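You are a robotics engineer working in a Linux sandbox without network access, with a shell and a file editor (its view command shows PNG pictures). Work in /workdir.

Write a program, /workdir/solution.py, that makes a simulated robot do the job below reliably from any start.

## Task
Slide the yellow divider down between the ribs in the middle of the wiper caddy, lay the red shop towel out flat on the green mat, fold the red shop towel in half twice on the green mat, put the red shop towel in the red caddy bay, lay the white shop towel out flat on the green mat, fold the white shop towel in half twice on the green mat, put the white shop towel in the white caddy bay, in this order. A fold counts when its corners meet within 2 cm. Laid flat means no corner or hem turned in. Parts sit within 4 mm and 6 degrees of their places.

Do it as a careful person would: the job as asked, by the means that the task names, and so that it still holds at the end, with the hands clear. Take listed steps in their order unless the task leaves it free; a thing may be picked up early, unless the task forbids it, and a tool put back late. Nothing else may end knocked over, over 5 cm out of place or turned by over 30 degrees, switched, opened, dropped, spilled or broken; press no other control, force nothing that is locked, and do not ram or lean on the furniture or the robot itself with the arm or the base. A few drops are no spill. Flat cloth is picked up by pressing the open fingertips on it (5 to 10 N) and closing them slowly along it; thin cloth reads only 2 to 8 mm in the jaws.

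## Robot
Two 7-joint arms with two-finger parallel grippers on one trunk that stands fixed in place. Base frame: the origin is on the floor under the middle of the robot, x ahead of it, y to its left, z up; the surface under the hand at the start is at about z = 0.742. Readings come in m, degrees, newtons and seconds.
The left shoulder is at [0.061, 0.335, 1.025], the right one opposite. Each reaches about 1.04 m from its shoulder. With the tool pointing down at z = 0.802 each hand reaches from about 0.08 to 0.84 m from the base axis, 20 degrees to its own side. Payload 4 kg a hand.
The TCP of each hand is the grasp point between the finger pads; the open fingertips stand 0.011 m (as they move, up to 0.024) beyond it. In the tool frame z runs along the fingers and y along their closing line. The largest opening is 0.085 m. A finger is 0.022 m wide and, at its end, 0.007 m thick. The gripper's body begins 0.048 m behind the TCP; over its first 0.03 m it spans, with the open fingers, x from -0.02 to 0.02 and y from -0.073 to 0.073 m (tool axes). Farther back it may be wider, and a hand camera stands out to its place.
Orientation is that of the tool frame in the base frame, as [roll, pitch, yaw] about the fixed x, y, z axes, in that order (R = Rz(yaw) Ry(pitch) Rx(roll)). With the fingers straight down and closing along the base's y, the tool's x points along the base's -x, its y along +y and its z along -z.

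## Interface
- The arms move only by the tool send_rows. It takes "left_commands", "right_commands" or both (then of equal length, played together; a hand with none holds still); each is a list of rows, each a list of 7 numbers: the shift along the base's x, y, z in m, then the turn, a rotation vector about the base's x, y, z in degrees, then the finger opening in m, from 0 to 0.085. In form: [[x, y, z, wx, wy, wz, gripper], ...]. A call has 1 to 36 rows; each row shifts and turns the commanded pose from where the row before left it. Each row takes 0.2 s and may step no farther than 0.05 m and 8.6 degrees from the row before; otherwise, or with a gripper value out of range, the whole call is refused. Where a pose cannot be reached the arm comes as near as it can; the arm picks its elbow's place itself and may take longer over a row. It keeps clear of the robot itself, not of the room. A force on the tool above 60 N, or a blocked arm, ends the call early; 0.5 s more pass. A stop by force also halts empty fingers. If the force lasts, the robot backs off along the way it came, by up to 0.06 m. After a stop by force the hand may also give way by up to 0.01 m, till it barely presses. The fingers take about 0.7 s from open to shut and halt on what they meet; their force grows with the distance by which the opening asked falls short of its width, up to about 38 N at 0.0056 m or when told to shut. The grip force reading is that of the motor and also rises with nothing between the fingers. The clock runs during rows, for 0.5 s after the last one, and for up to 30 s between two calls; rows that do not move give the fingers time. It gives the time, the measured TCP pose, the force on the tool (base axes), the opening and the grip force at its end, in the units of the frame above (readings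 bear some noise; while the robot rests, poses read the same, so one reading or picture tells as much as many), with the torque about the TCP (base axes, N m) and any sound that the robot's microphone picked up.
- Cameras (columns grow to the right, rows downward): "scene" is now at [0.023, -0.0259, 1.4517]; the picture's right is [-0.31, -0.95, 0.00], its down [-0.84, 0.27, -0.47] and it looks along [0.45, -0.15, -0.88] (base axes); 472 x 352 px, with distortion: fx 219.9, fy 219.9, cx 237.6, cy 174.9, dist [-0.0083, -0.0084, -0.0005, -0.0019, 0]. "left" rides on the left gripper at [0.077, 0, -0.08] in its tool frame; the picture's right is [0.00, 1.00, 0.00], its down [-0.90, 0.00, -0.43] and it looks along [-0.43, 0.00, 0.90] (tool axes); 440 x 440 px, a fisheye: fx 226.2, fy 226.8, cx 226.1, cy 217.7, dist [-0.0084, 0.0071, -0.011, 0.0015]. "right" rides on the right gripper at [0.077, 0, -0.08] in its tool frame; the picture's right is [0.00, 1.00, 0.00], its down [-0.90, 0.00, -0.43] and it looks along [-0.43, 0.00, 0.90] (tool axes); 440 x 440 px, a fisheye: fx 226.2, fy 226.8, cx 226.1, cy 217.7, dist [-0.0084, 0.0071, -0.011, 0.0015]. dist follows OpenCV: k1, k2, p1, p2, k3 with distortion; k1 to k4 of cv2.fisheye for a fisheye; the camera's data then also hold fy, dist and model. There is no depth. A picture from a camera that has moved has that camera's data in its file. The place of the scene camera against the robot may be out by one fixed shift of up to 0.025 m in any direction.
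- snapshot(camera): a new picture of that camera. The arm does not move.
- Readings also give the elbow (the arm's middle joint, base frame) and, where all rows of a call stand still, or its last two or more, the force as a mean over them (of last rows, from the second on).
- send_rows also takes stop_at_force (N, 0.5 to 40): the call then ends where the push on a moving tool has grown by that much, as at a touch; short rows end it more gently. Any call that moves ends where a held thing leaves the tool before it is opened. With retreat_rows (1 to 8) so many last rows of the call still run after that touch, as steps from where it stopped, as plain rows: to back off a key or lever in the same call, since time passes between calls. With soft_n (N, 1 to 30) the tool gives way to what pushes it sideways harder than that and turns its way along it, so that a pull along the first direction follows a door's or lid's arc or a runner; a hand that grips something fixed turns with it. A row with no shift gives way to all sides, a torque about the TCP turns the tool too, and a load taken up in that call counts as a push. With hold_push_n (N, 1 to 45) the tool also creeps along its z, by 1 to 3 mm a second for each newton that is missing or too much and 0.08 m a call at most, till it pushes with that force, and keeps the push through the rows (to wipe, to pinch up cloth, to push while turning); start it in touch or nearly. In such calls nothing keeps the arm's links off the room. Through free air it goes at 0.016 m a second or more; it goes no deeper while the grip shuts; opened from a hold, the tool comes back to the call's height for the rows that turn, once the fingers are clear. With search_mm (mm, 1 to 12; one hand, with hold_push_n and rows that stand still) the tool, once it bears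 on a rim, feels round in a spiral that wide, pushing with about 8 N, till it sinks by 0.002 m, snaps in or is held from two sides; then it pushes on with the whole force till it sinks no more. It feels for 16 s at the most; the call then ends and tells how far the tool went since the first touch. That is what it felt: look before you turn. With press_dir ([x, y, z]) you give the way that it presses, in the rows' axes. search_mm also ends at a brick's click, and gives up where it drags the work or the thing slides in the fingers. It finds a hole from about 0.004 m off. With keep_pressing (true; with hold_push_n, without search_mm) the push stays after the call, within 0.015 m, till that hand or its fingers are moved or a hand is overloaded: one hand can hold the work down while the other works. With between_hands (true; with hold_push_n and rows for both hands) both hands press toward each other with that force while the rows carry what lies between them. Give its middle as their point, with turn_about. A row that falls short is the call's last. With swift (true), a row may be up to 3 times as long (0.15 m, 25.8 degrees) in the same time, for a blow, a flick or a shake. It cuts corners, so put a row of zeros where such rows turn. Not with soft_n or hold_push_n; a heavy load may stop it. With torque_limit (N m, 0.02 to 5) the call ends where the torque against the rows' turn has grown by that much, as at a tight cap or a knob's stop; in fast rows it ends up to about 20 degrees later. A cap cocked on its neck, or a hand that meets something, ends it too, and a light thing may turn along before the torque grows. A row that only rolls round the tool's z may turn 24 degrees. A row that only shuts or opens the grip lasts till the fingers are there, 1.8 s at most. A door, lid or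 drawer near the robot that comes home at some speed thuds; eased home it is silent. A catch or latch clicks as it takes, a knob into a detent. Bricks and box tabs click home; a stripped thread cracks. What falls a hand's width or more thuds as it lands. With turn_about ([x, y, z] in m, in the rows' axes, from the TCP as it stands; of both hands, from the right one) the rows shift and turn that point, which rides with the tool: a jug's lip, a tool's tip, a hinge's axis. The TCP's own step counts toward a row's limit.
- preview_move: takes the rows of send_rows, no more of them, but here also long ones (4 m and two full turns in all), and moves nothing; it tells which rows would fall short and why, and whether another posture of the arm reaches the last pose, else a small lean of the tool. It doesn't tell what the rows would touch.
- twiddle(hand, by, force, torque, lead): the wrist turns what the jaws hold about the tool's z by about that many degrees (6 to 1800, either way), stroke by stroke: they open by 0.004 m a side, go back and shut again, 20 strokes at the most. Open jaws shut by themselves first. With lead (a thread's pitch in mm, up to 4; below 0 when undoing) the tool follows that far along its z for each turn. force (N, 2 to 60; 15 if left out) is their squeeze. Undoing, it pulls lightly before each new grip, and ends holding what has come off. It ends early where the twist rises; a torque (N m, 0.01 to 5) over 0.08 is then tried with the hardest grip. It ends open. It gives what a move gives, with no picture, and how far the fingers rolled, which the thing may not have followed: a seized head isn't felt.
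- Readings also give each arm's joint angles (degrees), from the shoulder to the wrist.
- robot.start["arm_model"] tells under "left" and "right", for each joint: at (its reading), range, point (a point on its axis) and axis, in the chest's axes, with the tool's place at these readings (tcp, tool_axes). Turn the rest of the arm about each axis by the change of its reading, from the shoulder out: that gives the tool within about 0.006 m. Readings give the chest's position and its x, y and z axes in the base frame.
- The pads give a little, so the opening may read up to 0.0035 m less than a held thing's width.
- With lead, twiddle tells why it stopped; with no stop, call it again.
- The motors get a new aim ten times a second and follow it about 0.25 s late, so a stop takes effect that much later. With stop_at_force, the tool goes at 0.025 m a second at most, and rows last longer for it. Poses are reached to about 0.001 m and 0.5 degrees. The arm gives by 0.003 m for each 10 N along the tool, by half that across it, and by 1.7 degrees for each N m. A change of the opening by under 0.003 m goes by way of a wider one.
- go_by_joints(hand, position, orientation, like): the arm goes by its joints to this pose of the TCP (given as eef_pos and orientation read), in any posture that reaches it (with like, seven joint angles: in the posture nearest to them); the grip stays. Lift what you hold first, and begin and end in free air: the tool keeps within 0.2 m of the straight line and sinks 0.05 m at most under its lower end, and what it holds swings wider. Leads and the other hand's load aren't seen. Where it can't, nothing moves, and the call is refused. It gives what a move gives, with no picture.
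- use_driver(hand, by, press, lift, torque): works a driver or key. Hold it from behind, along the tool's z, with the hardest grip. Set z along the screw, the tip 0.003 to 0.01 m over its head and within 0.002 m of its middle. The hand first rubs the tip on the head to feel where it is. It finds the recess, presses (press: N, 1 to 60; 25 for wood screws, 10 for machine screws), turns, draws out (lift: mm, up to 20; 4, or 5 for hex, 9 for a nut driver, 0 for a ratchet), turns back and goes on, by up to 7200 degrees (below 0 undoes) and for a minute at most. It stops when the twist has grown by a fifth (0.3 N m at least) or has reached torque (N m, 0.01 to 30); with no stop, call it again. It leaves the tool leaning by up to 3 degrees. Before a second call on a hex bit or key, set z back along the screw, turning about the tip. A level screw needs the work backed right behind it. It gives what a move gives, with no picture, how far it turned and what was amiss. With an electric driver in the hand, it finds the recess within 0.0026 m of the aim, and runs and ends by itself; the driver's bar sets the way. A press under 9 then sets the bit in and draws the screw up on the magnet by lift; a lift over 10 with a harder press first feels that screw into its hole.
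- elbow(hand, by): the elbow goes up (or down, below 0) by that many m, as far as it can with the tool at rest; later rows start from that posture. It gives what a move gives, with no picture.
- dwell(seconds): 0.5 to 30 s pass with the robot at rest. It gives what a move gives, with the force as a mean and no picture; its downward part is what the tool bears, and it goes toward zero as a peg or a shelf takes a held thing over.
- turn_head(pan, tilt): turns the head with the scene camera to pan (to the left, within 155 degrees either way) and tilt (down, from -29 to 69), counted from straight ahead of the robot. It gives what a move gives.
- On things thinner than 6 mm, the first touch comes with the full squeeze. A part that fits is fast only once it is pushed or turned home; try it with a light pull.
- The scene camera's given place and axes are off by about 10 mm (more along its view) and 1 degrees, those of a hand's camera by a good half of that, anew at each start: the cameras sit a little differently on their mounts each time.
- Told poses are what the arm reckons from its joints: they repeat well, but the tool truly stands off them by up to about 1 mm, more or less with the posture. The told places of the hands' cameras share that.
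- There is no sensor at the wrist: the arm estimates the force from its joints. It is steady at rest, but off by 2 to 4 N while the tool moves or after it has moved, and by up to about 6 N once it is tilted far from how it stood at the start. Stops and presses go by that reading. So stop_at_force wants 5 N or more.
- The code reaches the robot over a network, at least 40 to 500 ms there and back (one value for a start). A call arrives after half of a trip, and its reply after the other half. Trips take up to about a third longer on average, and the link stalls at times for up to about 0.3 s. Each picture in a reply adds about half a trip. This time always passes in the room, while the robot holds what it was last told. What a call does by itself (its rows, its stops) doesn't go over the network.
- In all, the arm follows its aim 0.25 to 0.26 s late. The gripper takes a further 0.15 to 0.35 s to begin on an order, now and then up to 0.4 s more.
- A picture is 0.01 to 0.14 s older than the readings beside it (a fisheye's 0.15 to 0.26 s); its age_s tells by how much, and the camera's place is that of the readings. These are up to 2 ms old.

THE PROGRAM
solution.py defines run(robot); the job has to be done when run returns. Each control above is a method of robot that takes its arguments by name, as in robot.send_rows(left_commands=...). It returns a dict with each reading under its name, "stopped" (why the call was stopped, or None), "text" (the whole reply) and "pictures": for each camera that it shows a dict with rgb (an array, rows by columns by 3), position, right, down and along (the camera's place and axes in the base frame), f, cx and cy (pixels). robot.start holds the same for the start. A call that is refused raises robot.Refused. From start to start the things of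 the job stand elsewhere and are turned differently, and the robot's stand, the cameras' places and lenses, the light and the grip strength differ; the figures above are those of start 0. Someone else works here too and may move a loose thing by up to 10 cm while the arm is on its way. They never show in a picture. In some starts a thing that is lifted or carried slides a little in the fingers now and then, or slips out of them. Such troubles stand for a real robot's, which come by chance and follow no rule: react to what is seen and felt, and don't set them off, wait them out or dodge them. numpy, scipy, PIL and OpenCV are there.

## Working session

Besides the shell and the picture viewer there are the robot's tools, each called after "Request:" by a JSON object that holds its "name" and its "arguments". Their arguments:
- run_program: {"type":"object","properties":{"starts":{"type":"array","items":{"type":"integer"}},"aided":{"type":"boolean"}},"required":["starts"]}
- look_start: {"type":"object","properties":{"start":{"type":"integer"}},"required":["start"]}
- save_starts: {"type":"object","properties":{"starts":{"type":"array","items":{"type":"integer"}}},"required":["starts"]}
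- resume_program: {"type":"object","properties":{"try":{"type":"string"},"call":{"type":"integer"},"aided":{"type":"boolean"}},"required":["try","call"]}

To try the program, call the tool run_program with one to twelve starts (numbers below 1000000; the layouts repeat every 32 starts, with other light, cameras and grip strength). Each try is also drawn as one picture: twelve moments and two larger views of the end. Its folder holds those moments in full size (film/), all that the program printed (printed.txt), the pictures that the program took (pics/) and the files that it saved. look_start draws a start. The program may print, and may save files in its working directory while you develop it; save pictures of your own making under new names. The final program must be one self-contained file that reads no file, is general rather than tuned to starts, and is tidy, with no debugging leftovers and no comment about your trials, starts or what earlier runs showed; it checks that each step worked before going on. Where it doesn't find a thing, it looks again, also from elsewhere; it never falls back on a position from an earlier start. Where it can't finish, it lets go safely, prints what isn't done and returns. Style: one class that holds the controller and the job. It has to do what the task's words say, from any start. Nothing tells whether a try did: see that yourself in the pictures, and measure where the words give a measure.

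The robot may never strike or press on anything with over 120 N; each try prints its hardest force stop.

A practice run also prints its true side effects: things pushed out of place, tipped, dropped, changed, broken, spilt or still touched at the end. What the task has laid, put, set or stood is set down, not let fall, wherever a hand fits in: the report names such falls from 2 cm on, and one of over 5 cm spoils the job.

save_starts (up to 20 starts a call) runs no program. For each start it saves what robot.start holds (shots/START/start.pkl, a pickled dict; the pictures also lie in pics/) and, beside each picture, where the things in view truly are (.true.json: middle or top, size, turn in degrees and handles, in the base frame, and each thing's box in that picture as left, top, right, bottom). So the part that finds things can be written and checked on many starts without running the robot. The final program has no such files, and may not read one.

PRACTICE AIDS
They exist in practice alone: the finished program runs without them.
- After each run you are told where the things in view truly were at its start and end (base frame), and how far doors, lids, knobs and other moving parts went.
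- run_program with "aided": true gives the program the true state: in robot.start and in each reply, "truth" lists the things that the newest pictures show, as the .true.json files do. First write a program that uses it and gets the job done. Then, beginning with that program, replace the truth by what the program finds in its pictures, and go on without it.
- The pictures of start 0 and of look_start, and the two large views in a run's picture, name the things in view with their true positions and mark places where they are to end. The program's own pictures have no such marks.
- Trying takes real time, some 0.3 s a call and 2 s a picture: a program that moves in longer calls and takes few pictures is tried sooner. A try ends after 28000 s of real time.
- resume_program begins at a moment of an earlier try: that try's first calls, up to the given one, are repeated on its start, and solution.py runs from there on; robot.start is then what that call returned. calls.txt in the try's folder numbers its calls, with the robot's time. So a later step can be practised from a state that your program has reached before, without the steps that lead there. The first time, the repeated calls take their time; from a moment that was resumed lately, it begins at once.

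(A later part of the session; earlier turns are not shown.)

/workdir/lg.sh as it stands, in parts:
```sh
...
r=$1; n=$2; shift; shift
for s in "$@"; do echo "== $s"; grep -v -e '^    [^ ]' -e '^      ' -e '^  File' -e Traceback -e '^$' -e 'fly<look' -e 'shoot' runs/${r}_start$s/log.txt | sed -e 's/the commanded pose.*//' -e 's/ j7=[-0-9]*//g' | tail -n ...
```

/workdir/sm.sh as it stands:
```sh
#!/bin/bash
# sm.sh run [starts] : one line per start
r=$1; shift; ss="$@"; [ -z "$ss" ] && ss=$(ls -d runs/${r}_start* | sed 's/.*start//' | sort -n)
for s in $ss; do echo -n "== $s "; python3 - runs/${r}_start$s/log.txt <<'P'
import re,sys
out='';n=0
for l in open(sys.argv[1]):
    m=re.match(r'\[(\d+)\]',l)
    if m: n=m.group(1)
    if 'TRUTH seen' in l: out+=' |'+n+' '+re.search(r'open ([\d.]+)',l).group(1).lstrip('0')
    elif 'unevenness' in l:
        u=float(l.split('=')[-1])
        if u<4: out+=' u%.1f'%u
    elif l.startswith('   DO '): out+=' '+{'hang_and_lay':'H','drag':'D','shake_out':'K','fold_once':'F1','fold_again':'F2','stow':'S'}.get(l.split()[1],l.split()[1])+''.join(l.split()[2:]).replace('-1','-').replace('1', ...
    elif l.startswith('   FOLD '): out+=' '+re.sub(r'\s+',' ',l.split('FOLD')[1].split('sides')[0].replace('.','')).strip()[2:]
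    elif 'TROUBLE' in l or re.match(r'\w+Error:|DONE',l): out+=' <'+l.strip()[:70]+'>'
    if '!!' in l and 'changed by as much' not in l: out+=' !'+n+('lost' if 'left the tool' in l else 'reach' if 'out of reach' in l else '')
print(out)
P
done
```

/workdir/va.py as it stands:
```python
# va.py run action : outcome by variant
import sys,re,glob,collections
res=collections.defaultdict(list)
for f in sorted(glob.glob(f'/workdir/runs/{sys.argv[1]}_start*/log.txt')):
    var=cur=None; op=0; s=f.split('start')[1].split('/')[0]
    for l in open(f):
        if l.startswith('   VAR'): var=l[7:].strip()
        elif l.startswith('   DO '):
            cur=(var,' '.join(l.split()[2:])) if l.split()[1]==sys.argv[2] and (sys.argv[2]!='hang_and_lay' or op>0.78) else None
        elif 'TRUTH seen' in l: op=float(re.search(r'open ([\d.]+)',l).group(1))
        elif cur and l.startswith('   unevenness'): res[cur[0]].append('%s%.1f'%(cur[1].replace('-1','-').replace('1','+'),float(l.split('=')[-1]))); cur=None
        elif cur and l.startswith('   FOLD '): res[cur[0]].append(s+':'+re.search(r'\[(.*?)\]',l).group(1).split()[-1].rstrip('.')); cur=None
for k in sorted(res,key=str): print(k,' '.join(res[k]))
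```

Request:
{"name": "run_program", "arguments": {"starts": [0,1,2,3,6,8,9,14,15,18,21,23], "aided": true}}

```text
start 0: the program ran to its end; ended at 445 s after 156 calls; force stops 0; side effects: none; picture: runs/025_start0/film.png
truly, at the start (base frame, m): yellow divider middle [0.709, -0.208, 0.774], turned -84.0 degrees; red shop towel middle [0.43, 0.181, 0.754], its own corners [[0.352, 0.239, 0.746], [0.381, 0.156, 0.766], [0.532, 0.128, 0.741], [0.481, 0.27, 0.741]], 28% lying open; green mat top [0.483, -0.14, 0.742], turned -90.0 degrees; red caddy bay top [0.62, -0.475, 0.744], turned -90.0 degrees; white shop towel middle [0.657, 0.178, 0.751], its own corners [[0.567, 0.087, 0.741], [0.718, 0.078, 0.741], [0.767, 0.245, 0.741], [0.629, 0.257, 0.759]], 33% lying open; white caddy bay top [0.42, -0.475, 0.744], turned -90.0 degrees; wiper caddy middle [0.52, -0.475, 0.762], turned -90.0 degrees; divider rest middle [0.709, -0.208, 0.751], turned -84.0 degrees
truly, at the end (base frame, m): yellow divider middle [0.709, -0.208, 0.774], turned -84.0 degrees; red shop towel middle [0.555, -0.096, 0.748], its own corners [[0.605, -0.218, 0.769], [0.625, -0.036, 0.743], [0.4, 0.018, 0.743], [0.673, -0.011, 0.743]], 49% lying open; green mat top [0.483, -0.14, 0.742], turned -90.0 degrees; red caddy bay top [0.62, -0.475, 0.744], turned -90.0 degrees; white shop towel middle [0.656, 0.176, 0.751], its own corners [[0.573, 0.066, 0.742], [0.718, 0.078, 0.741], [0.767, 0.245, 0.741], [0.629, 0.256, 0.76]], 35% lying open; white caddy bay top [0.42, -0.475, 0.744], turned -90.0 degrees; wiper caddy middle [0.52, -0.475, 0.762], turned -90.0 degrees

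start 1: the program ran to its end; ended at 444 s after 129 calls; force stops 0; side effects: none; picture: runs/025_start1/film.png
truly, at the start (base frame, m): yellow divider middle [0.764, -0.128, 0.774], turned -91.0 degrees; red shop towel middle [0.404, 0.232, 0.754], its own corners [[0.333, 0.3, 0.747], [0.352, 0.215, 0.766], [0.497, 0.167, 0.741], [0.465, 0.313, 0.741]], 27% lying open; green mat top [0.483, -0.09, 0.742], turned -90.0 degrees; red caddy bay top [0.62, -0.425, 0.744], turned -90.0 degrees; white shop towel middle [0.653, 0.291, 0.751], its own corners [[0.562, 0.201, 0.741], [0.713, 0.191, 0.741], [0.751, 0.347, 0.741], [0.627, 0.369, 0.76]], 33% lying open; white caddy bay top [0.42, -0.425, 0.744], turned -90.0 degrees; wiper caddy middle [0.52, -0.425, 0.762], turned -90.0 degrees; divider rest middle [0.764, -0.128, 0.751], turned -91.0 degrees
truly, at the end (base frame, m): yellow divider middle [0.764, -0.128, 0.774], turned -91.0 degrees; red shop towel middle [0.405, 0.231, 0.753], its own corners [[0.333, 0.3, 0.747], [0.352, 0.215, 0.766], [0.491, 0.148, 0.741], [0.466, 0.314, 0.741]], 28% lying open; green mat top [0.483, -0.09, 0.742], turned -90.0 degrees; red caddy bay top [0.62, -0.425, 0.744], turned -90.0 degrees; white shop towel middle [0.506, -0.078, 0.744], its own corners [[0.656, -0.236, 0.743], [0.661, 0.053, 0.743], [0.367, 0.077, 0.743], [0.36, -0.22, 0.743]], 98% lying open; white caddy bay top [0.42, -0.425, 0.744], turned -90.0 degrees; wiper caddy middle [0.52, -0.425, 0.762], turned -90.0 degrees

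start 2: the program ran to its end; ended at 469 s after 140 calls; force stops 0; side effects: none; picture: runs/025_start2/film.png
truly, at the start (base frame, m): yellow divider middle [0.848, -0.038, 0.774], turned -89.0 degrees; red shop towel middle [0.525, 0.362, 0.754], its own corners [[0.45, 0.425, 0.747], [0.475, 0.34, 0.766], [0.622, 0.301, 0.741], [0.58, 0.447, 0.741]], 27% lying open; green mat top [0.583, -0.04, 0.742], turned -90.0 degrees; red caddy bay top [0.72, -0.375, 0.744], turned -90.0 degrees; white shop towel middle [0.758, 0.326, 0.751], its own corners [[0.697, 0.214, 0.742], [0.844, 0.247, 0.741], [0.828, 0.402, 0.74], [0.708, 0.394, 0.759]], 33% lying open; white caddy bay top [0.52, -0.375, 0.744], turned -90.0 degrees; wiper caddy middle [0.62, -0.375, 0.762], turned -90.0 degrees
truly, at the end (base frame, m): yellow divider middle [0.848, -0.038, 0.774], turned -89.0 degrees; red shop towel middle [0.548, -0.027, 0.746], its own corners [[0.445, -0.184, 0.743], [0.617, -0.142, 0.768], [0.704, 0.105, 0.752], [0.444, 0.082, 0.743]], 76% lying open; green mat top [0.583, -0.04, 0.742], turned -90.0 degrees; red caddy bay top [0.72, -0.375, 0.744], turned -90.0 degrees; white shop towel middle [0.758, 0.326, 0.751], its own corners [[0.697, 0.214, 0.742], [0.844, 0.247, 0.741], [0.828, 0.402, 0.74], [0.708, 0.394, 0.759]], 33% lying open; white caddy bay top [0.52, -0.375, 0.744], turned -90.0 degrees; wiper caddy middle [0.62, -0.375, 0.762], turned -90.0 degrees

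start 3: the program ran to its end; ended at 462 s after 159 calls; force stops 0; side effects: none; picture: runs/025_start3/film.png
truly, at the start (base frame, m): yellow divider middle [0.84, -0.081, 0.774], turned -69.0 degrees; red shop towel middle [0.538, 0.328, 0.754], its own corners [[0.468, 0.396, 0.746], [0.486, 0.31, 0.767], [0.632, 0.263, 0.741], [0.599, 0.41, 0.741]], 27% lying open; green mat top [0.583, -0.04, 0.742], turned -90.0 degrees; red caddy bay top [0.72, -0.375, 0.744], turned -90.0 degrees; white shop towel middle [0.779, 0.315, 0.751], its own corners [[0.72, 0.202, 0.741], [0.866, 0.238, 0.741], [0.857, 0.402, 0.741], [0.728, 0.383, 0.76]], 33% lying open; white caddy bay top [0.52, -0.375, 0.744], turned -90.0 degrees; wiper caddy middle [0.62, -0.375, 0.762], turned -90.0 degrees
truly, at the end (base frame, m): yellow divider middle [0.84, -0.081, 0.774], turned -69.0 degrees; red shop towel middle [0.603, -0.066, 0.746], its own corners [[0.428, 0.042, 0.743], [0.524, -0.215, 0.747], [0.732, -0.169, 0.755], [0.707, 0.096, 0.743]], 79% lying open; green mat top [0.583, -0.04, 0.742], turned -90.0 degrees; red caddy bay top [0.72, -0.375, 0.744], turned -90.0 degrees; white shop towel middle [0.516, -0.376, 0.75], its own corners [[0.571, -0.286, 0.755], [0.568, -0.289, 0.747], [0.588, -0.305, 0.748], [0.568, -0.326, 0.749]], 28% lying open; white caddy bay top [0.52, -0.375, 0.744], turned -90.0 degrees; wiper caddy middle [0.62, -0.375, 0.762], turned -90.0 degrees

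start 6: the program ran to its end; ended at 469 s after 120 calls; force stops 0; side effects: none; picture: runs/025_start6/film.png
truly, at the start (base frame, m): yellow divider middle [0.821, -0.046, 0.774], turned -90.0 degrees; red shop towel middle [0.474, 0.388, 0.754], its own corners [[0.406, 0.459, 0.746], [0.421, 0.371, 0.767], [0.564, 0.318, 0.741], [0.539, 0.466, 0.741]], 28% lying open; green mat top [0.582, 0.01, 0.742], turned -90.0 degrees; red caddy bay top [0.72, -0.325, 0.744], turned -90.0 degrees; white shop towel middle [0.75, 0.337, 0.751], its own corners [[0.651, 0.256, 0.742], [0.799, 0.232, 0.741], [0.852, 0.384, 0.741], [0.729, 0.419, 0.759]], 33% lying open; white caddy bay top [0.52, -0.325, 0.744], turned -90.0 degrees
truly, at the end (base frame, m): yellow divider middle [0.821, -0.046, 0.774], turned -90.0 degrees; red shop towel middle [0.567, -0.027, 0.744], its own corners [[0.721, 0.055, 0.745], [0.426, 0.041, 0.744], [0.414, 0.033, 0.743], [0.695, 0.031, 0.743]], 52% lying open; green mat top [0.582, 0.01, 0.742], turned -90.0 degrees; red caddy bay top [0.72, -0.325, 0.744], turned -90.0 degrees; white shop towel middle [0.75, 0.337, 0.751], its own corners [[0.651, 0.256, 0.742], [0.799, 0.232, 0.741], [0.852, 0.384, 0.741], [0.729, 0.419, 0.759]], 33% lying open; white caddy bay top [0.52, -0.325, 0.744], turned -90.0 degrees; wiper caddy middle [0.62, -0.325, 0.762], turned -90.0 degrees

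start 8: the program ran to its end; ended at 547 s after 161 calls; force stops 0; side effects: none; picture: runs/025_start8/film.png
truly, at the start (base frame, m): yellow divider middle [0.854, -0.209, 0.774], turned -92.0 degrees; red shop towel middle [0.518, 0.114, 0.754], its own corners [[0.467, 0.198, 0.747], [0.463, 0.11, 0.767], [0.59, 0.025, 0.741], [0.598, 0.176, 0.741]], 28% lying open; green mat top [0.583, -0.19, 0.742], turned -90.0 degrees; red caddy bay top [0.72, -0.525, 0.744], turned -90.0 degrees; white shop towel middle [0.782, 0.15, 0.751], its own corners [[0.675, 0.08, 0.741], [0.819, 0.039, 0.741], [0.889, 0.185, 0.741], [0.771, 0.233, 0.76]], 33% lying open; white caddy bay top [0.52, -0.525, 0.744], turned -90.0 degrees; wiper caddy middle [0.62, -0.525, 0.762], turned -90.0 degrees; divider rest middle [0.854, -0.209, 0.751], turned -92.0 degrees
truly, at the end (base frame, m): yellow divider middle [0.854, -0.209, 0.774], turned -92.0 degrees; red shop towel middle [0.71, -0.546, 0.752], its own corners [[0.801, -0.481, 0.75], [0.761, -0.471, 0.746], [0.755, -0.462, 0.747], [0.755, -0.472, 0.745]], 27% lying open; green mat top [0.583, -0.19, 0.742], turned -90.0 degrees; red caddy bay top [0.72, -0.525, 0.744], turned -90.0 degrees; white shop towel middle [0.563, -0.075, 0.749], its own corners [[0.442, 0.0, 0.749], [0.669, -0.003, 0.743], [0.672, 0.009, 0.743], [0.461, 0.002, 0.748]], 39% lying open; white caddy bay top [0.52, -0.525, 0.744], turned -90.0 degrees; wiper caddy middle [0.62, -0.525, 0.762], turned -90.0 degrees

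start 9: the program ran to its end; ended at 443 s after 137 calls; force stops 0; side effects: none; picture: runs/025_start9/film.png
truly, at the start (base frame, m): yellow divider middle [0.777, -0.09, 0.774], turned -87.0 degrees; red shop towel middle [0.486, 0.334, 0.754], its own corners [[0.401, 0.383, 0.747], [0.44, 0.304, 0.767], [0.593, 0.293, 0.741], [0.527, 0.427, 0.741]], 27% lying open; green mat top [0.533, -0.04, 0.742], turned -90.0 degrees; red caddy bay top [0.67, -0.375, 0.744], turned -90.0 degrees; white shop towel middle [0.725, 0.263, 0.751], its own corners [[0.642, 0.167, 0.741], [0.793, 0.169, 0.741], [0.83, 0.339, 0.741], [0.692, 0.339, 0.76]], 33% lying open; white caddy bay top [0.47, -0.375, 0.744], turned -90.0 degrees; wiper caddy middle [0.57, -0.375, 0.762], turned -90.0 degrees
truly, at the end (base frame, m): yellow divider middle [0.777, -0.09, 0.774], turned -87.0 degrees; red shop towel middle [0.486, 0.334, 0.754], its own corners [[0.401, 0.383, 0.747], [0.44, 0.304, 0.767], [0.593, 0.293, 0.741], [0.527, 0.427, 0.741]], 27% lying open; green mat top [0.533, -0.04, 0.742], turned -90.0 degrees; red caddy bay top [0.67, -0.375, 0.744], turned -90.0 degrees; white shop towel middle [0.509, -0.069, 0.753], its own corners [[0.411, -0.039, 0.743], [0.499, -0.061, 0.743], [0.451, 0.027, 0.743], [0.448, 0.024, 0.743]], 32% lying open; white caddy bay top [0.47, -0.375, 0.744], turned -90.0 degrees; wiper caddy middle [0.57, -0.375, 0.762], turned -90.0 degrees

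start 14: the program ran to its end; ended at 450 s after 171 calls; force stops 0; side effects: none; picture: runs/025_start14/film.png
truly, at the start (base frame, m): yellow divider middle [0.775, 0.025, 0.774], turned -104.0 degrees; red shop towel middle [0.444, 0.368, 0.754], its own corners [[0.36, 0.42, 0.747], [0.397, 0.34, 0.767], [0.549, 0.323, 0.741], [0.487, 0.46, 0.741]], 27% lying open; green mat top [0.533, 0.01, 0.742], turned -90.0 degrees; red caddy bay top [0.67, -0.325, 0.744], turned -90.0 degrees; white shop towel middle [0.734, 0.416, 0.751], its own corners [[0.71, 0.291, 0.741], [0.84, 0.365, 0.741], [0.785, 0.519, 0.741], [0.665, 0.467, 0.76]], 34% lying open; white caddy bay top [0.47, -0.325, 0.744], turned -90.0 degrees; wiper caddy middle [0.57, -0.325, 0.762], turned -90.0 degrees
truly, at the end (base frame, m): yellow divider middle [0.775, 0.025, 0.774], turned -104.0 degrees; red shop towel middle [0.611, -0.024, 0.746], its own corners [[0.553, -0.124, 0.747], [0.458, 0.025, 0.744], [0.674, 0.172, 0.752], [0.555, -0.089, 0.743]], 56% lying open; green mat top [0.533, 0.01, 0.742], turned -90.0 degrees; red caddy bay top [0.67, -0.325, 0.744], turned -90.0 degrees; white shop towel middle [0.734, 0.416, 0.751], its own corners [[0.71, 0.291, 0.741], [0.84, 0.365, 0.741], [0.785, 0.519, 0.741], [0.665, 0.467, 0.76]], 34% lying open; white caddy bay top [0.47, -0.325, 0.744], turned -90.0 degrees; wiper caddy middle [0.57, -0.325, 0.762], turned -90.0 degrees
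Spreading the red towel again: a pinch on the red towel caught nothing

start 15: the program ran to its end; ended at 461 s after 159 calls; force stops 0; side effects: none; picture: runs/025_start15/film.png
truly, at the start (base frame, m): yellow divider middle [0.788, -0.224, 0.774], turned -115.0 degrees; red shop towel middle [0.486, 0.179, 0.754], its own corners [[0.413, 0.244, 0.747], [0.435, 0.159, 0.767], [0.582, 0.117, 0.741], [0.544, 0.263, 0.741]], 27% lying open; green mat top [0.533, -0.14, 0.742], turned -90.0 degrees; red caddy bay top [0.67, -0.475, 0.744], turned -90.0 degrees; white shop towel middle [0.759, 0.221, 0.751], its own corners [[0.714, 0.101, 0.742], [0.855, 0.154, 0.741], [0.826, 0.315, 0.741], [0.701, 0.283, 0.76]], 34% lying open; white caddy bay top [0.47, -0.475, 0.744], turned -90.0 degrees; wiper caddy middle [0.57, -0.475, 0.762], turned -90.0 degrees; divider rest middle [0.788, -0.224, 0.751], turned -115.0 degrees
truly, at the end (base frame, m): yellow divider middle [0.788, -0.224, 0.774], turned -115.0 degrees; red shop towel middle [0.485, 0.174, 0.753], its own corners [[0.414, 0.245, 0.746], [0.434, 0.16, 0.767], [0.545, 0.066, 0.741], [0.544, 0.264, 0.741]], 30% lying open; green mat top [0.533, -0.14, 0.742], turned -90.0 degrees; red caddy bay top [0.67, -0.475, 0.744], turned -90.0 degrees; white shop towel middle [0.53, -0.024, 0.746], its own corners [[0.372, 0.042, 0.745], [0.669, 0.038, 0.743], [0.683, 0.047, 0.747], [0.388, 0.04, 0.744]], 52% lying open; white caddy bay top [0.47, -0.475, 0.744], turned -90.0 degrees; wiper caddy middle [0.57, -0.475, 0.762], turned -90.0 degrees

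start 18: the program ran to its end; ended at 455 s after 132 calls; force stops 0; side effects: none; picture: runs/025_start18/film.png
truly, at the start (base frame, m): yellow divider middle [0.799, -0.27, 0.774], turned -96.0 degrees; red shop towel middle [0.477, 0.166, 0.754], its own corners [[0.423, 0.249, 0.747], [0.422, 0.16, 0.767], [0.553, 0.081, 0.741], [0.555, 0.232, 0.741]], 27% lying open; green mat top [0.533, -0.19, 0.742], turned -90.0 degrees; red caddy bay top [0.67, -0.525, 0.744], turned -90.0 degrees; white shop towel middle [0.716, 0.172, 0.751], its own corners [[0.666, 0.054, 0.742], [0.808, 0.1, 0.741], [0.796, 0.272, 0.741], [0.66, 0.238, 0.759]], 33% lying open; white caddy bay top [0.47, -0.525, 0.744], turned -90.0 degrees; wiper caddy middle [0.57, -0.525, 0.762], turned -90.0 degrees
truly, at the end (base frame, m): yellow divider middle [0.799, -0.27, 0.774], turned -96.0 degrees; red shop towel middle [0.515, -0.164, 0.745], its own corners [[0.382, 0.001, 0.752], [0.616, -0.016, 0.743], [0.67, -0.306, 0.748], [0.377, -0.296, 0.747]], 87% lying open; green mat top [0.533, -0.19, 0.742], turned -90.0 degrees; red caddy bay top [0.67, -0.525, 0.744], turned -90.0 degrees; white shop towel middle [0.716, 0.172, 0.751], its own corners [[0.666, 0.054, 0.742], [0.808, 0.1, 0.741], [0.796, 0.272, 0.741], [0.66, 0.238, 0.759]], 33% lying open; white caddy bay top [0.47, -0.525, 0.744], turned -90.0 degrees; wiper caddy middle [0.57, -0.525, 0.762], turned -90.0 degrees

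start 21: the program ran to its end; ended at 468 s after 127 calls; force stops 0; side effects: none; picture: runs/025_start21/film.png
truly, at the start (base frame, m): yellow divider middle [0.859, -0.176, 0.774], turned -70.0 degrees; red shop towel middle [0.545, 0.285, 0.754], its own corners [[0.467, 0.346, 0.747], [0.496, 0.262, 0.766], [0.645, 0.229, 0.741], [0.597, 0.372, 0.741]], 27% lying open; green mat top [0.583, -0.09, 0.742], turned -90.0 degrees; red caddy bay top [0.72, -0.425, 0.744], turned -90.0 degrees; white shop towel middle [0.793, 0.301, 0.751], its own corners [[0.719, 0.197, 0.741], [0.869, 0.212, 0.741], [0.881, 0.373, 0.741], [0.754, 0.377, 0.758]], 33% lying open; white caddy bay top [0.52, -0.425, 0.744], turned -90.0 degrees; wiper caddy middle [0.62, -0.425, 0.762], turned -90.0 degrees
truly, at the end (base frame, m): yellow divider middle [0.859, -0.176, 0.774], turned -70.0 degrees; red shop towel middle [0.545, 0.282, 0.753], its own corners [[0.468, 0.346, 0.746], [0.495, 0.262, 0.767], [0.616, 0.183, 0.741], [0.598, 0.372, 0.741]], 28% lying open; green mat top [0.583, -0.09, 0.742], turned -90.0 degrees; red caddy bay top [0.72, -0.425, 0.744], turned -90.0 degrees; white shop towel middle [0.626, -0.089, 0.749], its own corners [[0.699, -0.202, 0.744], [0.547, 0.03, 0.743], [0.599, 0.075, 0.743], [0.547, -0.204, 0.743]], 41% lying open; white caddy bay top [0.52, -0.425, 0.744], turned -90.0 degrees; wiper caddy middle [0.62, -0.425, 0.762], turned -90.0 degrees
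Spreading the white towel again: a pinch on the white towel caught nothing

start 23: the program ran to its end; ended at 437 s after 152 calls; force stops 0; side effects: none; picture: runs/025_start23/film.png
truly, at the start (base frame, m): yellow divider middle [0.757, -0.262, 0.774], turned -88.0 degrees; red shop towel middle [0.445, 0.104, 0.754], its own corners [[0.377, 0.175, 0.748], [0.392, 0.089, 0.767], [0.535, 0.034, 0.741], [0.509, 0.183, 0.741]], 27% lying open; green mat top [0.483, -0.19, 0.742], turned -90.0 degrees; red caddy bay top [0.62, -0.525, 0.744], turned -90.0 degrees; white shop towel middle [0.675, 0.201, 0.751], its own corners [[0.592, 0.104, 0.741], [0.742, 0.106, 0.741], [0.775, 0.268, 0.741], [0.641, 0.278, 0.76]], 33% lying open; white caddy bay top [0.42, -0.525, 0.744], turned -90.0 degrees; wiper caddy middle [0.52, -0.525, 0.762], turned -90.0 degrees; divider rest middle [0.757, -0.262, 0.751], turned -88.0 degrees
truly, at the end (base frame, m): yellow divider middle [0.757, -0.262, 0.774], turned -88.0 degrees; red shop towel middle [0.494, -0.076, 0.744], its own corners [[0.341, 0.001, 0.744], [0.347, -0.008, 0.743], [0.64, -0.006, 0.743], [0.64, -0.007, 0.747]], 50% lying open; green mat top [0.483, -0.19, 0.742], turned -90.0 degrees; red caddy bay top [0.618, -0.53, 0.744], turned -89.0 degrees; white shop towel middle [0.413, -0.535, 0.754], its own corners [[0.474, -0.445, 0.745], [0.464, -0.45, 0.745], [0.441, -0.476, 0.746], [0.458, -0.473, 0.749]], 24% lying open; white caddy bay top [0.418, -0.535, 0.744], turned -89.0 degrees; wiper caddy middle [0.518, -0.532, 0.762], turned -89.0 degrees
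Spreading the white towel again: the white towel was not where it had been seen
```

```bash
cd /workdir; ./sm.sh 025; for a in hang_and_lay fold_again stow; do python3 va.py 025 $a; done; python3 fv.py 025 123 8 230
```

```text
== 0  |22 .28 D |31 .5 H+ |43 .77 H- |55 .96 u2.5 H+ |67 .9 u2.6 H- |79 .97 u2.5 H+ !83lost |92 .92 u1.7 H- |106 .98 u0.9 F1 !107reach !108reach |125 .5 [15 32] |131 .5 K |140 .47 H+ |155 .49 H-
== 1  |22 .33 D |33 .65 H+ |45 .95 u1.3 H- |57 .92 u2.0 H+ |69 .99 u1.1 F1 |80 .54 [ 8 21] F2 !87lost <TROUBLE stopped in row 4 (right hand): the held thing left the tool; t> |90 .43 H- |104 .62 H+ |116 .72 H- |128 .98 u0.9 F1
== 2  |22 .27 D |31 .47 H+ !42lost |45 .9 u3.1 H- |57 .99 u0.9 F1 |68 .53 [12 25] F2 !75lost <TROUBLE stopped in row 4 (left hand): the held thing left the tool; th> |78 .43 K |87 .41 H+ |99 .53 H+ |112 .59 H+ |126 .41 H- |139 .76 H+
== 3  |22 .33 D |36 .74 H+ |48 .96 u1.2 H- |60 .86 u3.5 H+ |72 .92 u2.1 H- |85 1.0 u1.3 H+ |97 .97 u0.9 F1 |112 .53 [11 13] F2 |124 .28 [ 9 15 21 28 28 35] S [ 9 26 26 29 37 41] |137 .28 D |146 .58 H+ |158 .79 H-
== 6  |22 .28 D |31 .58 H+ |44 .97 u0.9 F1 |56 .52 [2 8] F2 !63lost <TROUBLE stopped in row 4 (left hand): the held thing left the tool; th> |66 .4 H+ |79 .72 H- |92 .97 u1.6 H+ |105 .98 u0.8 F1 |117 .52 [14 35] |119 .52 K
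== 8  |22 .28 D |31 .52 H+ |43 .78 H- |56 .97 u0.9 F1 |70 .51 [ 6 10] F2 |81 .27 [ 3 19 20 21 35 35] S [ 6 10 11 41 47 50] |96 .33 D |107 .69 H+ |120 .89 u2.2 H- !126lost |134 .97 u1.0 F1 |148 .52 [13 15] F2 !155lost <TROUBLE stopped in row 4 (left hand): the held thing left the tool; th> |160 .39 K
== 9  |22 .33 D |32 .7 H+ |45 .91 u1.9 H- |58 1.0 u1.3 H+ |70 .99 u1.3 H- |83 .98 u1.5 H+ |96 .94 u1.5 H- |109 .98 u1.1 F1 |122 .56 [20 26] F2 |134 .32 [ 4 73 77 91 99 100] |136 .32 H+
== 14  |22 .27 D |31 .55 H+ |43 .78 H- |55 .98 u1.1 F1 |66 .52 [11 24] F2 !70lost |80 .29 [14 36 42 43 53 67] |84 .29 K |91 .3 K |100 .34 H+ |112 .52 H+ |126 .55 H+ |140 .58 H+ |155 .59 H+ |170 .56 H+
== 15  |22 .34 D |31 .75 H+ |43 .96 u1.3 H- |55 .98 u1.3 H+ |67 .94 u1.7 H- |79 .92 u1.7 H+ |92 .94 u2.7 H- |104 .97 u1.8 H+ |116 .91 u1.8 H- |128 .97 u1.4 H+ |141 .96 u0.9 F1 !142reach !143reach |158 .52 [16 17] F2
== 18  |22 .27 D |31 .67 H+ |43 .79 H- |55 1.0 u0.7 F1 |68 .51 [ 4 14] F2 !75lost <TROUBLE stopped in row 4 (right hand): the held thing left the tool; t> |80 .43 H+ |92 .56 H+ !102lost |105 .52 H+ |119 .49 H- |131 .87 H+
== 21  |22 .33 D |29 .36 D |38 .84 u3.8 H+ |50 .96 u1.4 H- |62 .96 u1.0 F1 |74 .51 [11 24] F2 !81lost <TROUBLE stopped in row 4 (left hand): the held thing left the tool; th> |84 .36 H- |98 .34 H- |113 .28 H+ |126 .41 H-
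== 23  |22 .33 D |31 .66 H+ |43 .92 H- |48 .92 u2.0 H- |61 .97 u1.1 F1 |75 .52 [ 9 17] F2 |88 .28 [ 9 18 22 29 29 35] S [11 18 24 32 35 45] |101 .3 D |110 .63 H+ |122 .82 H- |134 .97 u1.0 F1 !135reach !136reach |151 .5 [ 4 11] F2
{'TAIL': 0.01, 'LANDING': (0.0, 0.01)} -0.9 -2.0 +2.7 -2.0 -1.1
{'TAIL': 0.01, 'LANDING': (30.0, 0.0)} +2.6 +1.7 -1.3 +1.7 -1.7 +2.1 -1.3 +0.9 +0.8
{'TAIL': 0.01, 'LANDING': (30.0, 0.004)} +1.1 +1.8 -0.9 -1.3
{'TAIL': 0.018, 'LANDING': (0.0, 0.01)} +1.4 -1.0 -3.5 -1.1
{'TAIL': 0.018, 'LANDING': (30.0, 0.0)} -2.5 -1.4 +0.9 -1.0 +1.5
{'TAIL': 0.018, 'LANDING': (30.0, 0.004)} -1.8 -0.7 -1.0 +1.3 -1.5
{'STACK_PUSH': 28, 'STACK_GAP': 0.05, 'OUTER': False} 3:35 8:35
{'STACK_PUSH': 28, 'STACK_GAP': 0.05, 'OUTER': True} 9:100
{'STACK_PUSH': 28, 'STACK_GAP': 0.062, 'OUTER': False} 11.4 11.9 12.4
{'STACK_PUSH': 28, 'STACK_GAP': 0.062, 'OUTER': True} 14:67 11.3 11.4 13.1 23:35
{'STOW': (0.045, 0.008, 12.0)} 23:45
{'STOW': (0.06, 0.008, 20.0)} 3:41 8:50
```

View /workdir/pics/m.png

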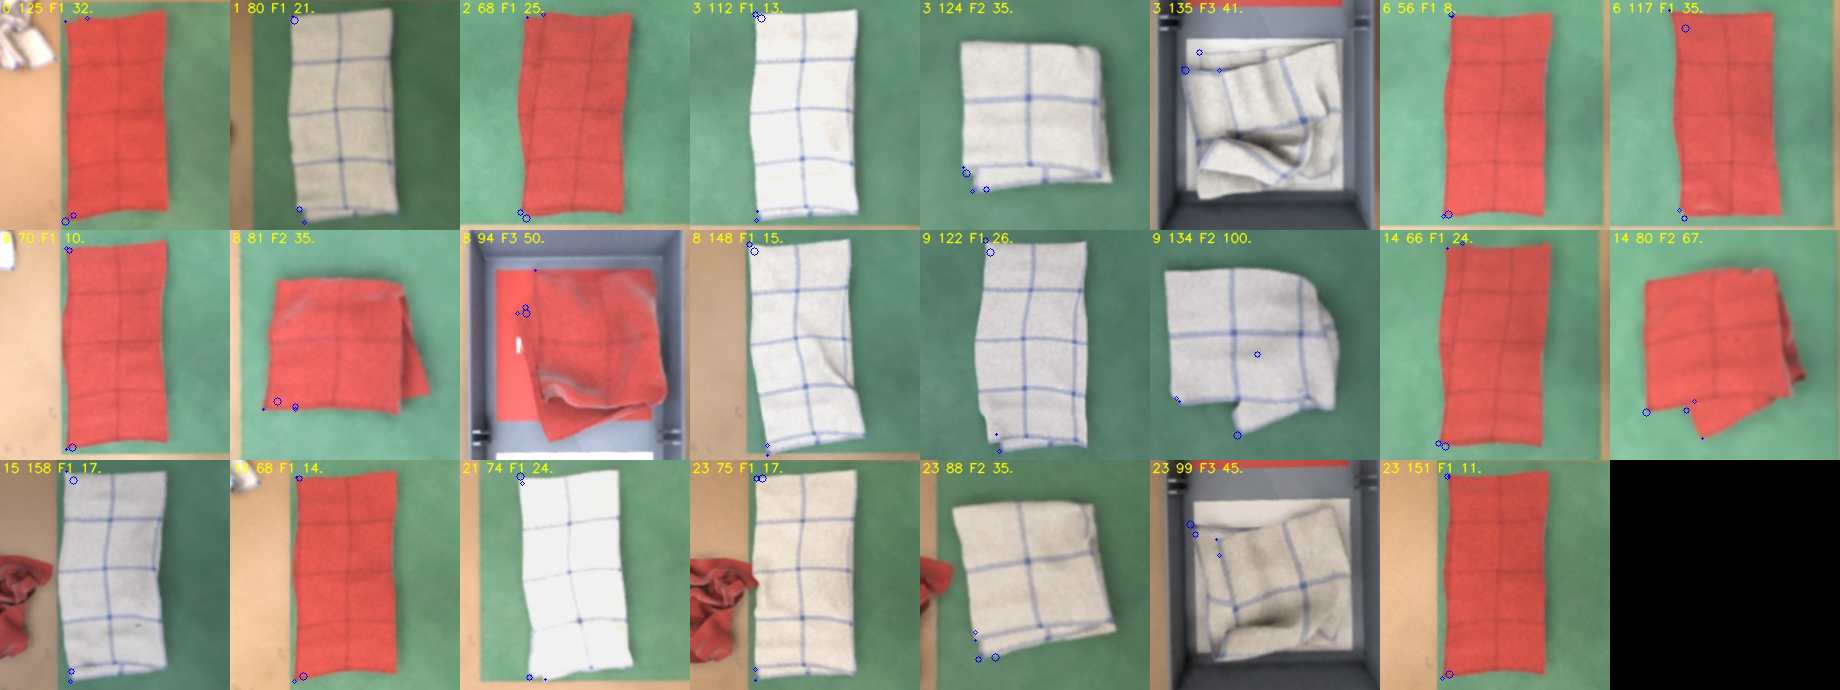

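```bash
cd /workdir && python3 -c "import mujoco" 2>&1 | tail -1; for r in 023 025; do for f in runs/${r}_start*/log.txt; do grep -B1 -e '^   FOLD [23]' $f | grep TRUTH | sed "s|^|$f |" ; done; done | sed -e 's/runs.//; s/.log.txt *TRUTH//' | cut -c1-170; grep -A14 'DO fold_again' runs/025_start8/log.txt | cut -c1-230 | head -40; grep -h -B3 'TROUBLE' runs/025_start{1,2,6,18,21}/log.txt | grep -e squeeze -e carry | sed -e 's/\[[-0-9., ]*\]//g; s/j7=[-0-9]*//g' | cut -c1-150
```

```text
023_start1 seen white [[0.384, -0.062, 0.743], [0.402, -0.049, 0.743], [0.417, -0.014, 0.745], [0.407, -0.052, 0.745]] open 0.29 top 0.772
023_start1 seen white [[0.394, -0.073, 0.743], [0.382, -0.06, 0.749], [0.4, -0.024, 0.744], [0.417, -0.026, 0.744]] open 0.25 top 0.774
023_start14 seen red [[0.449, 0.049, 0.746], [0.454, 0.055, 0.743], [0.457, 0.063, 0.743], [0.443, 0.061, 0.743]] open 0.28 top 0.771
023_start14 stowed red [[0.593, -0.28, 0.747], [0.6, -0.293, 0.744], [0.596, -0.284, 0.745], [0.627, -0.253, 0.745]] open 0.23 top 0.776
023_start15 seen white [[0.444, -0.148, 0.743], [0.475, -0.143, 0.743], [0.484, -0.096, 0.747], [0.458, -0.127, 0.744]] open 0.29 top 0.776
023_start18 seen red [[0.419, -0.141, 0.744], [0.46, -0.147, 0.745], [0.575, -0.211, 0.743], [0.549, -0.033, 0.743]] open 0.34 top 0.788
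023_start21 seen white [[0.471, -0.062, 0.748], [0.509, -0.061, 0.743], [0.487, -0.034, 0.754], [0.485, -0.048, 0.75]] open 0.28 top 0.769
023_start9 seen white [[0.43, -0.004, 0.744], [0.451, 0.014, 0.743], [0.444, 0.017, 0.743], [0.434, 0.014, 0.743]] open 0.28 top 0.77
023_start9 stowed white [[0.385, -0.319, 0.746], [0.527, -0.249, 0.741], [0.539, -0.221, 0.743], [0.418, -0.303, 0.745]] open 0.28 top 0.792
025_start14 seen red [[0.451, 0.022, 0.743], [0.422, -0.038, 0.747], [0.463, -0.03, 0.745], [0.453, -0.021, 0.743]] open 0.29 top 0.774
025_start23 seen white [[0.405, -0.037, 0.744], [0.407, -0.055, 0.743], [0.434, -0.033, 0.744], [0.426, -0.033, 0.747]] open 0.28 top 0.764
025_start23 stowed white [[0.474, -0.445, 0.745], [0.464, -0.45, 0.745], [0.441, -0.476, 0.746], [0.458, -0.473, 0.749]] open 0.24 top 0.788
025_start3 seen white [[0.48, 0.022, 0.749], [0.482, 0.007, 0.746], [0.499, 0.029, 0.745], [0.506, 0.032, 0.749]] open 0.28 top 0.768
025_start3 stowed white [[0.571, -0.286, 0.755], [0.568, -0.289, 0.747], [0.588, -0.305, 0.748], [0.568, -0.326, 0.749]] open 0.28 top 0.779
025_start8 seen red [[0.516, -0.015, 0.747], [0.525, -0.031, 0.743], [0.516, -0.05, 0.744], [0.519, -0.05, 0.743]] open 0.27 top 0.772
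025_start8 stowed red [[0.801, -0.481, 0.75], [0.761, -0.471, 0.746], [0.755, -0.462, 0.747], [0.755, -0.472, 0.745]] open 0.27 top 0.787
025_start9 seen white [[0.411, -0.039, 0.743], [0.499, -0.061, 0.743], [0.451, 0.027, 0.743], [0.448, 0.024, 0.743]] open 0.32 top 0.78
   DO fold_again
[71] t=189.9 fly<pinch | l17 [0.558, -0.0062, 0.8291] F=[1.0, -0.8, -2.2] gap=49.9 g=0.1 j7=72 | r17 [0.5649, -0.123, 0.8281] F=[-0.9, 1.1, 0.0] gap=49.9 g=0.0 j7=84
[72] shoot left still_there
[73] t=192.0 pinch<fold_along | l6 [0.5579, -0.0062, 0.7686] F=[-1.7, 0.6, -1.4] gap=49.9 g=0.0 j7=75 | r6 [0.5656, -0.123, 0.7676] F=[-0.5, 1.3, 0.9] gap=49.9 g=0.0 j7=86
[74] t=202.6 squeeze<pinch | l22 [0.5638, -0.0223, 0.7693] F=[-4.6, 1.6, 30.5] gap=8.0 g=15.7 j7=74 | r22 [0.5673, -0.1127, 0.7694] F=[-5.0, -1.3, 31.3] gap=8.0 g=13.3 j7=85
[75] t=204.6 carry<fold_along | l4 [0.5593, -0.019, 0.8279] F=[0.3, 1.1, -3.5] gap=3.2 g=2.9 j7=70 | r4 [0.5643, -0.1131, 0.8311] F=[0.8, 0.7, 1.9] gap=2.6 g=26.1 j7=82
[76] t=210.3 carry<lay_folded | l23 [0.6089, -0.0435, 0.7703] F=[-5.3, 0.6, 11.9] gap=1.9 g=25.6 j7=75 | r23 [0.6064, -0.1515, 0.774] F=[-1.7, 1.2, 1.5] gap=2.6 g=25.9 j7=85
[77] t=217.7 let_go<lay_folded | l3 [0.61, -0.0434, 0.768] F=[1.5, -0.9, 7.3] gap=25.6 g=0.6 j7=74 | r3 [0.6067, -0.1513, 0.7753] F=[-0.1, 0.5, 0.1] gap=23.7 g=0.1 j7=85
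[78] t=219.3 let_go<lay_folded | l5 [0.6479, -0.0426, 0.77] F=[-2.3, -0.5, 7.0] gap=24.3 g=1.2 j7=75 | r5 [0.6469, -0.1518, 0.7776] F=[-1.9, 1.5, 1.4] gap=23.7 g=0.3 j7=85
[79] t=220.5 let_go<lay_folded | l3 [0.6478, -0.0415, 0.8227] F=[0.9, 0.2, -1.2] gap=23.7 g=0.1 j7=72 | r3 [0.647, -0.1517, 0.8357] F=[1.1, -0.1, 0.5] gap=23.7 g=0.0 j7=83
[80] t=225.2 fly<look | l20 [0.4497, 0.5503, 1.0125] F=[0.0, 0.1, -1.4] gap=85.1 g=0.1 j7=113 | r20 [0.5666, -0.2266, 1.0416] F=[0.7, 1.1, 0.0] gap=85.1 g=0.2 j7=67
[81] shoot right look
   TRUTH seen red [[0.516, -0.015, 0.747], [0.525, -0.031, 0.743], [0.516, -0.05, 0.744], [0.519, -0.05, 0.743]] open 0.27 top 0.772
   FOLD 2 [ 3. 19. 20. 21. 35. 35.] sides [141. 179. 121. 133.] box [145. 181.] area 0.250
   VAR {'STOW': (0.06, 0.008, 20.0)}
--
   DO fold_again
[149] t=429.3 fly<pinch | l18 [0.5543, -0.0128, 0.8272] F=[0.6, 0.6, -1.8] gap=62.4 g=0.1 j7=70 | r18 [0.5683, -0.1305, 0.8258] F=[0.5, 0.8, 0.3] gap=62.1 g=0.1 j7=78
[150] shoot left still_there
[151] t=431.4 pinch<fold_along | l6 [0.5544, -0.013, 0.7674] F=[0.5, -0.4, -1.7] gap=62.4 g=0.0 j7=72 | r6 [0.5686, -0.1306, 0.7654] F=[2.2, -0.1, -0.1] gap=62.1 g=0.0 j7=80
[152] t=514.2 squeeze<pinch | l25 [0.5636, -0.0443, 0.7334] F=[-0.2, 2.6, 20.2] gap=88.0 g=0.0 j7=71 | r25 [0.5726, -0.1042, 0.7332] F=[4.0, -11.7, 34.7] gap=88.0 g=0.1 j7=79
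[153] t=520.4 squeeze<pinch | l4 [0.5637, -0.0437, 0.7335] F=[-0.5, 3.1, 19.3] gap=88.0 g=0.2 j7=71 | r4 [0.5715, -0.1049, 0.7341] F=[5.6, -6.5, 16.0] gap=88.0 g=0.0 j7=79
[154] t=531.4 squeeze<pinch | l4 [0.5635, -0.0438, 0.7334] F=[0.6, 4.5, 18.5] gap=88.0 g=0.0 j7=71 | r4 [0.5704, -0.1047, 0.7347] F=[4.8, -5.6, 17.9] gap=88.0 g=0.0 j7=79
[155] t=532.7 carry<fold_along | l4 [0.5589, -0.0419, 0.7629] F=[-1.3, -0.4, 6.1] gap=58.9 g=5.6 j7=69 | r4 [0.5674, -0.1033, 0.7678] F=[0.0, -0.5, -0.8] gap=46.1 g=2.5 j7=78 !! stopped in row 4 (left hand): the held thing left th
   TROUBLE stopped in row 4 (left hand): the held thing left the tool; the commanded pose is now the measured one
[156] t=536.9 let_go<give_up_cloth | l3 [0.5631, -0.0409, 0.7705] F=[0.0, 0.2, -2.5] gap=45.1 g=0.1 j7=69 | r3 [0.5662, -0.1037, 0.7699] F=[0.1, 0.0, -0.9] gap=44.8 g=0.1 j7=78
[157] t=541.5 fly<look | l20 [0.4466, 0.5498, 1.0004] F=[-0.7, -0.8, -1.3] gap=85.1 g=0.0 j7=111 | r20 [0.5676, -0.2271, 1.0371] F=[-2.0, 1.0, -0.6] gap=84.8 g=0.0 j7=63
[158] shoot right look
[159] t=543.5 fly<look | l5 [0.4497, 0.5495, 1.0116] F=[0.8, 1.2, -2.8] gap=85.1 g=0.0 j7=111 | r5 [0.5644, -0.1187, 1.0422] F=[0.1, 0.1, 0.2] gap=84.8 g=0.1 j7=53
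[160] shoot right look
   TRUTH seen white [[0.442, 0.0, 0.749], [0.669, -0.003, 0.743], [0.672, 0.009, 0.743], [0.461, 0.002, 0.748]] open 0.39 top 0.783
 t=297.7 squeeze<pinch | l4  F= gap=71.9 g=9.0  | r4  F= gap=77.9 g=6.4 
 t=309.7 squeeze<pinch | l4  F= gap=61.7 g=14.0  | r4  F= gap=65.7 g=12.0 
 t=311.2 carry<fold_along | l4  F= gap=24.8 g=2.1  | r4  F= gap=0.0 g=35.3  !! stopped in row 4 (right hand): the held thing left the tool; the comman
 t=258.5 squeeze<pinch | l4  F= gap=82.1 g=6.8  | r4  F= gap=82.8 g=6.3 
 t=270.5 squeeze<pinch | l4  F= gap=67.1 g=11.4  | r4  F= gap=65.2 g=11.6 
 t=271.8 carry<fold_along | l4  F= gap=0.0 g=15.0  | r4  F= gap=2.3 g=41.2  !! stopped in row 4 (left hand): the held thing left the tool; the command
 t=264.7 squeeze<pinch | l4  F= gap=88.1 g=0.0  | r4  F= gap=88.1 g=0.2 
 t=275.9 squeeze<pinch | l4  F= gap=88.1 g=0.1  | r4  F= gap=88.1 g=0.0 
 t=277.4 carry<fold_along | l4  F= gap=71.4 g=2.8  | r4  F= gap=68.6 g=2.7  !! stopped in row 4 (left hand): the held thing left the tool; the command
 t=263.5 squeeze<pinch | l4  F= gap=88.0 g=4.2  | r4  F= gap=88.0 g=4.9 
 t=275.9 squeeze<pinch | l4  F= gap=76.3 g=4.0  | r4  F= gap=81.2 g=4.2 
 t=277.4 carry<fold_along | l4  F= gap=21.2 g=10.2  | r4  F= gap=3.6 g=20.7  !! stopped in row 4 (right hand): the held thing left the tool; the comma
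 t=300.8 squeeze<pinch | l4  F= gap=85.2 g=7.6 
 t=313.3 squeeze<pinch | l4  F= gap=70.8 g=7.4 
 t=315.0 carry<fold_along | l4  F= gap=2.8 g=32.1  | r4  F= gap=2.4 g=37.1  !! stopped in row 4 (left hand): the held thing left the tool; the command
```

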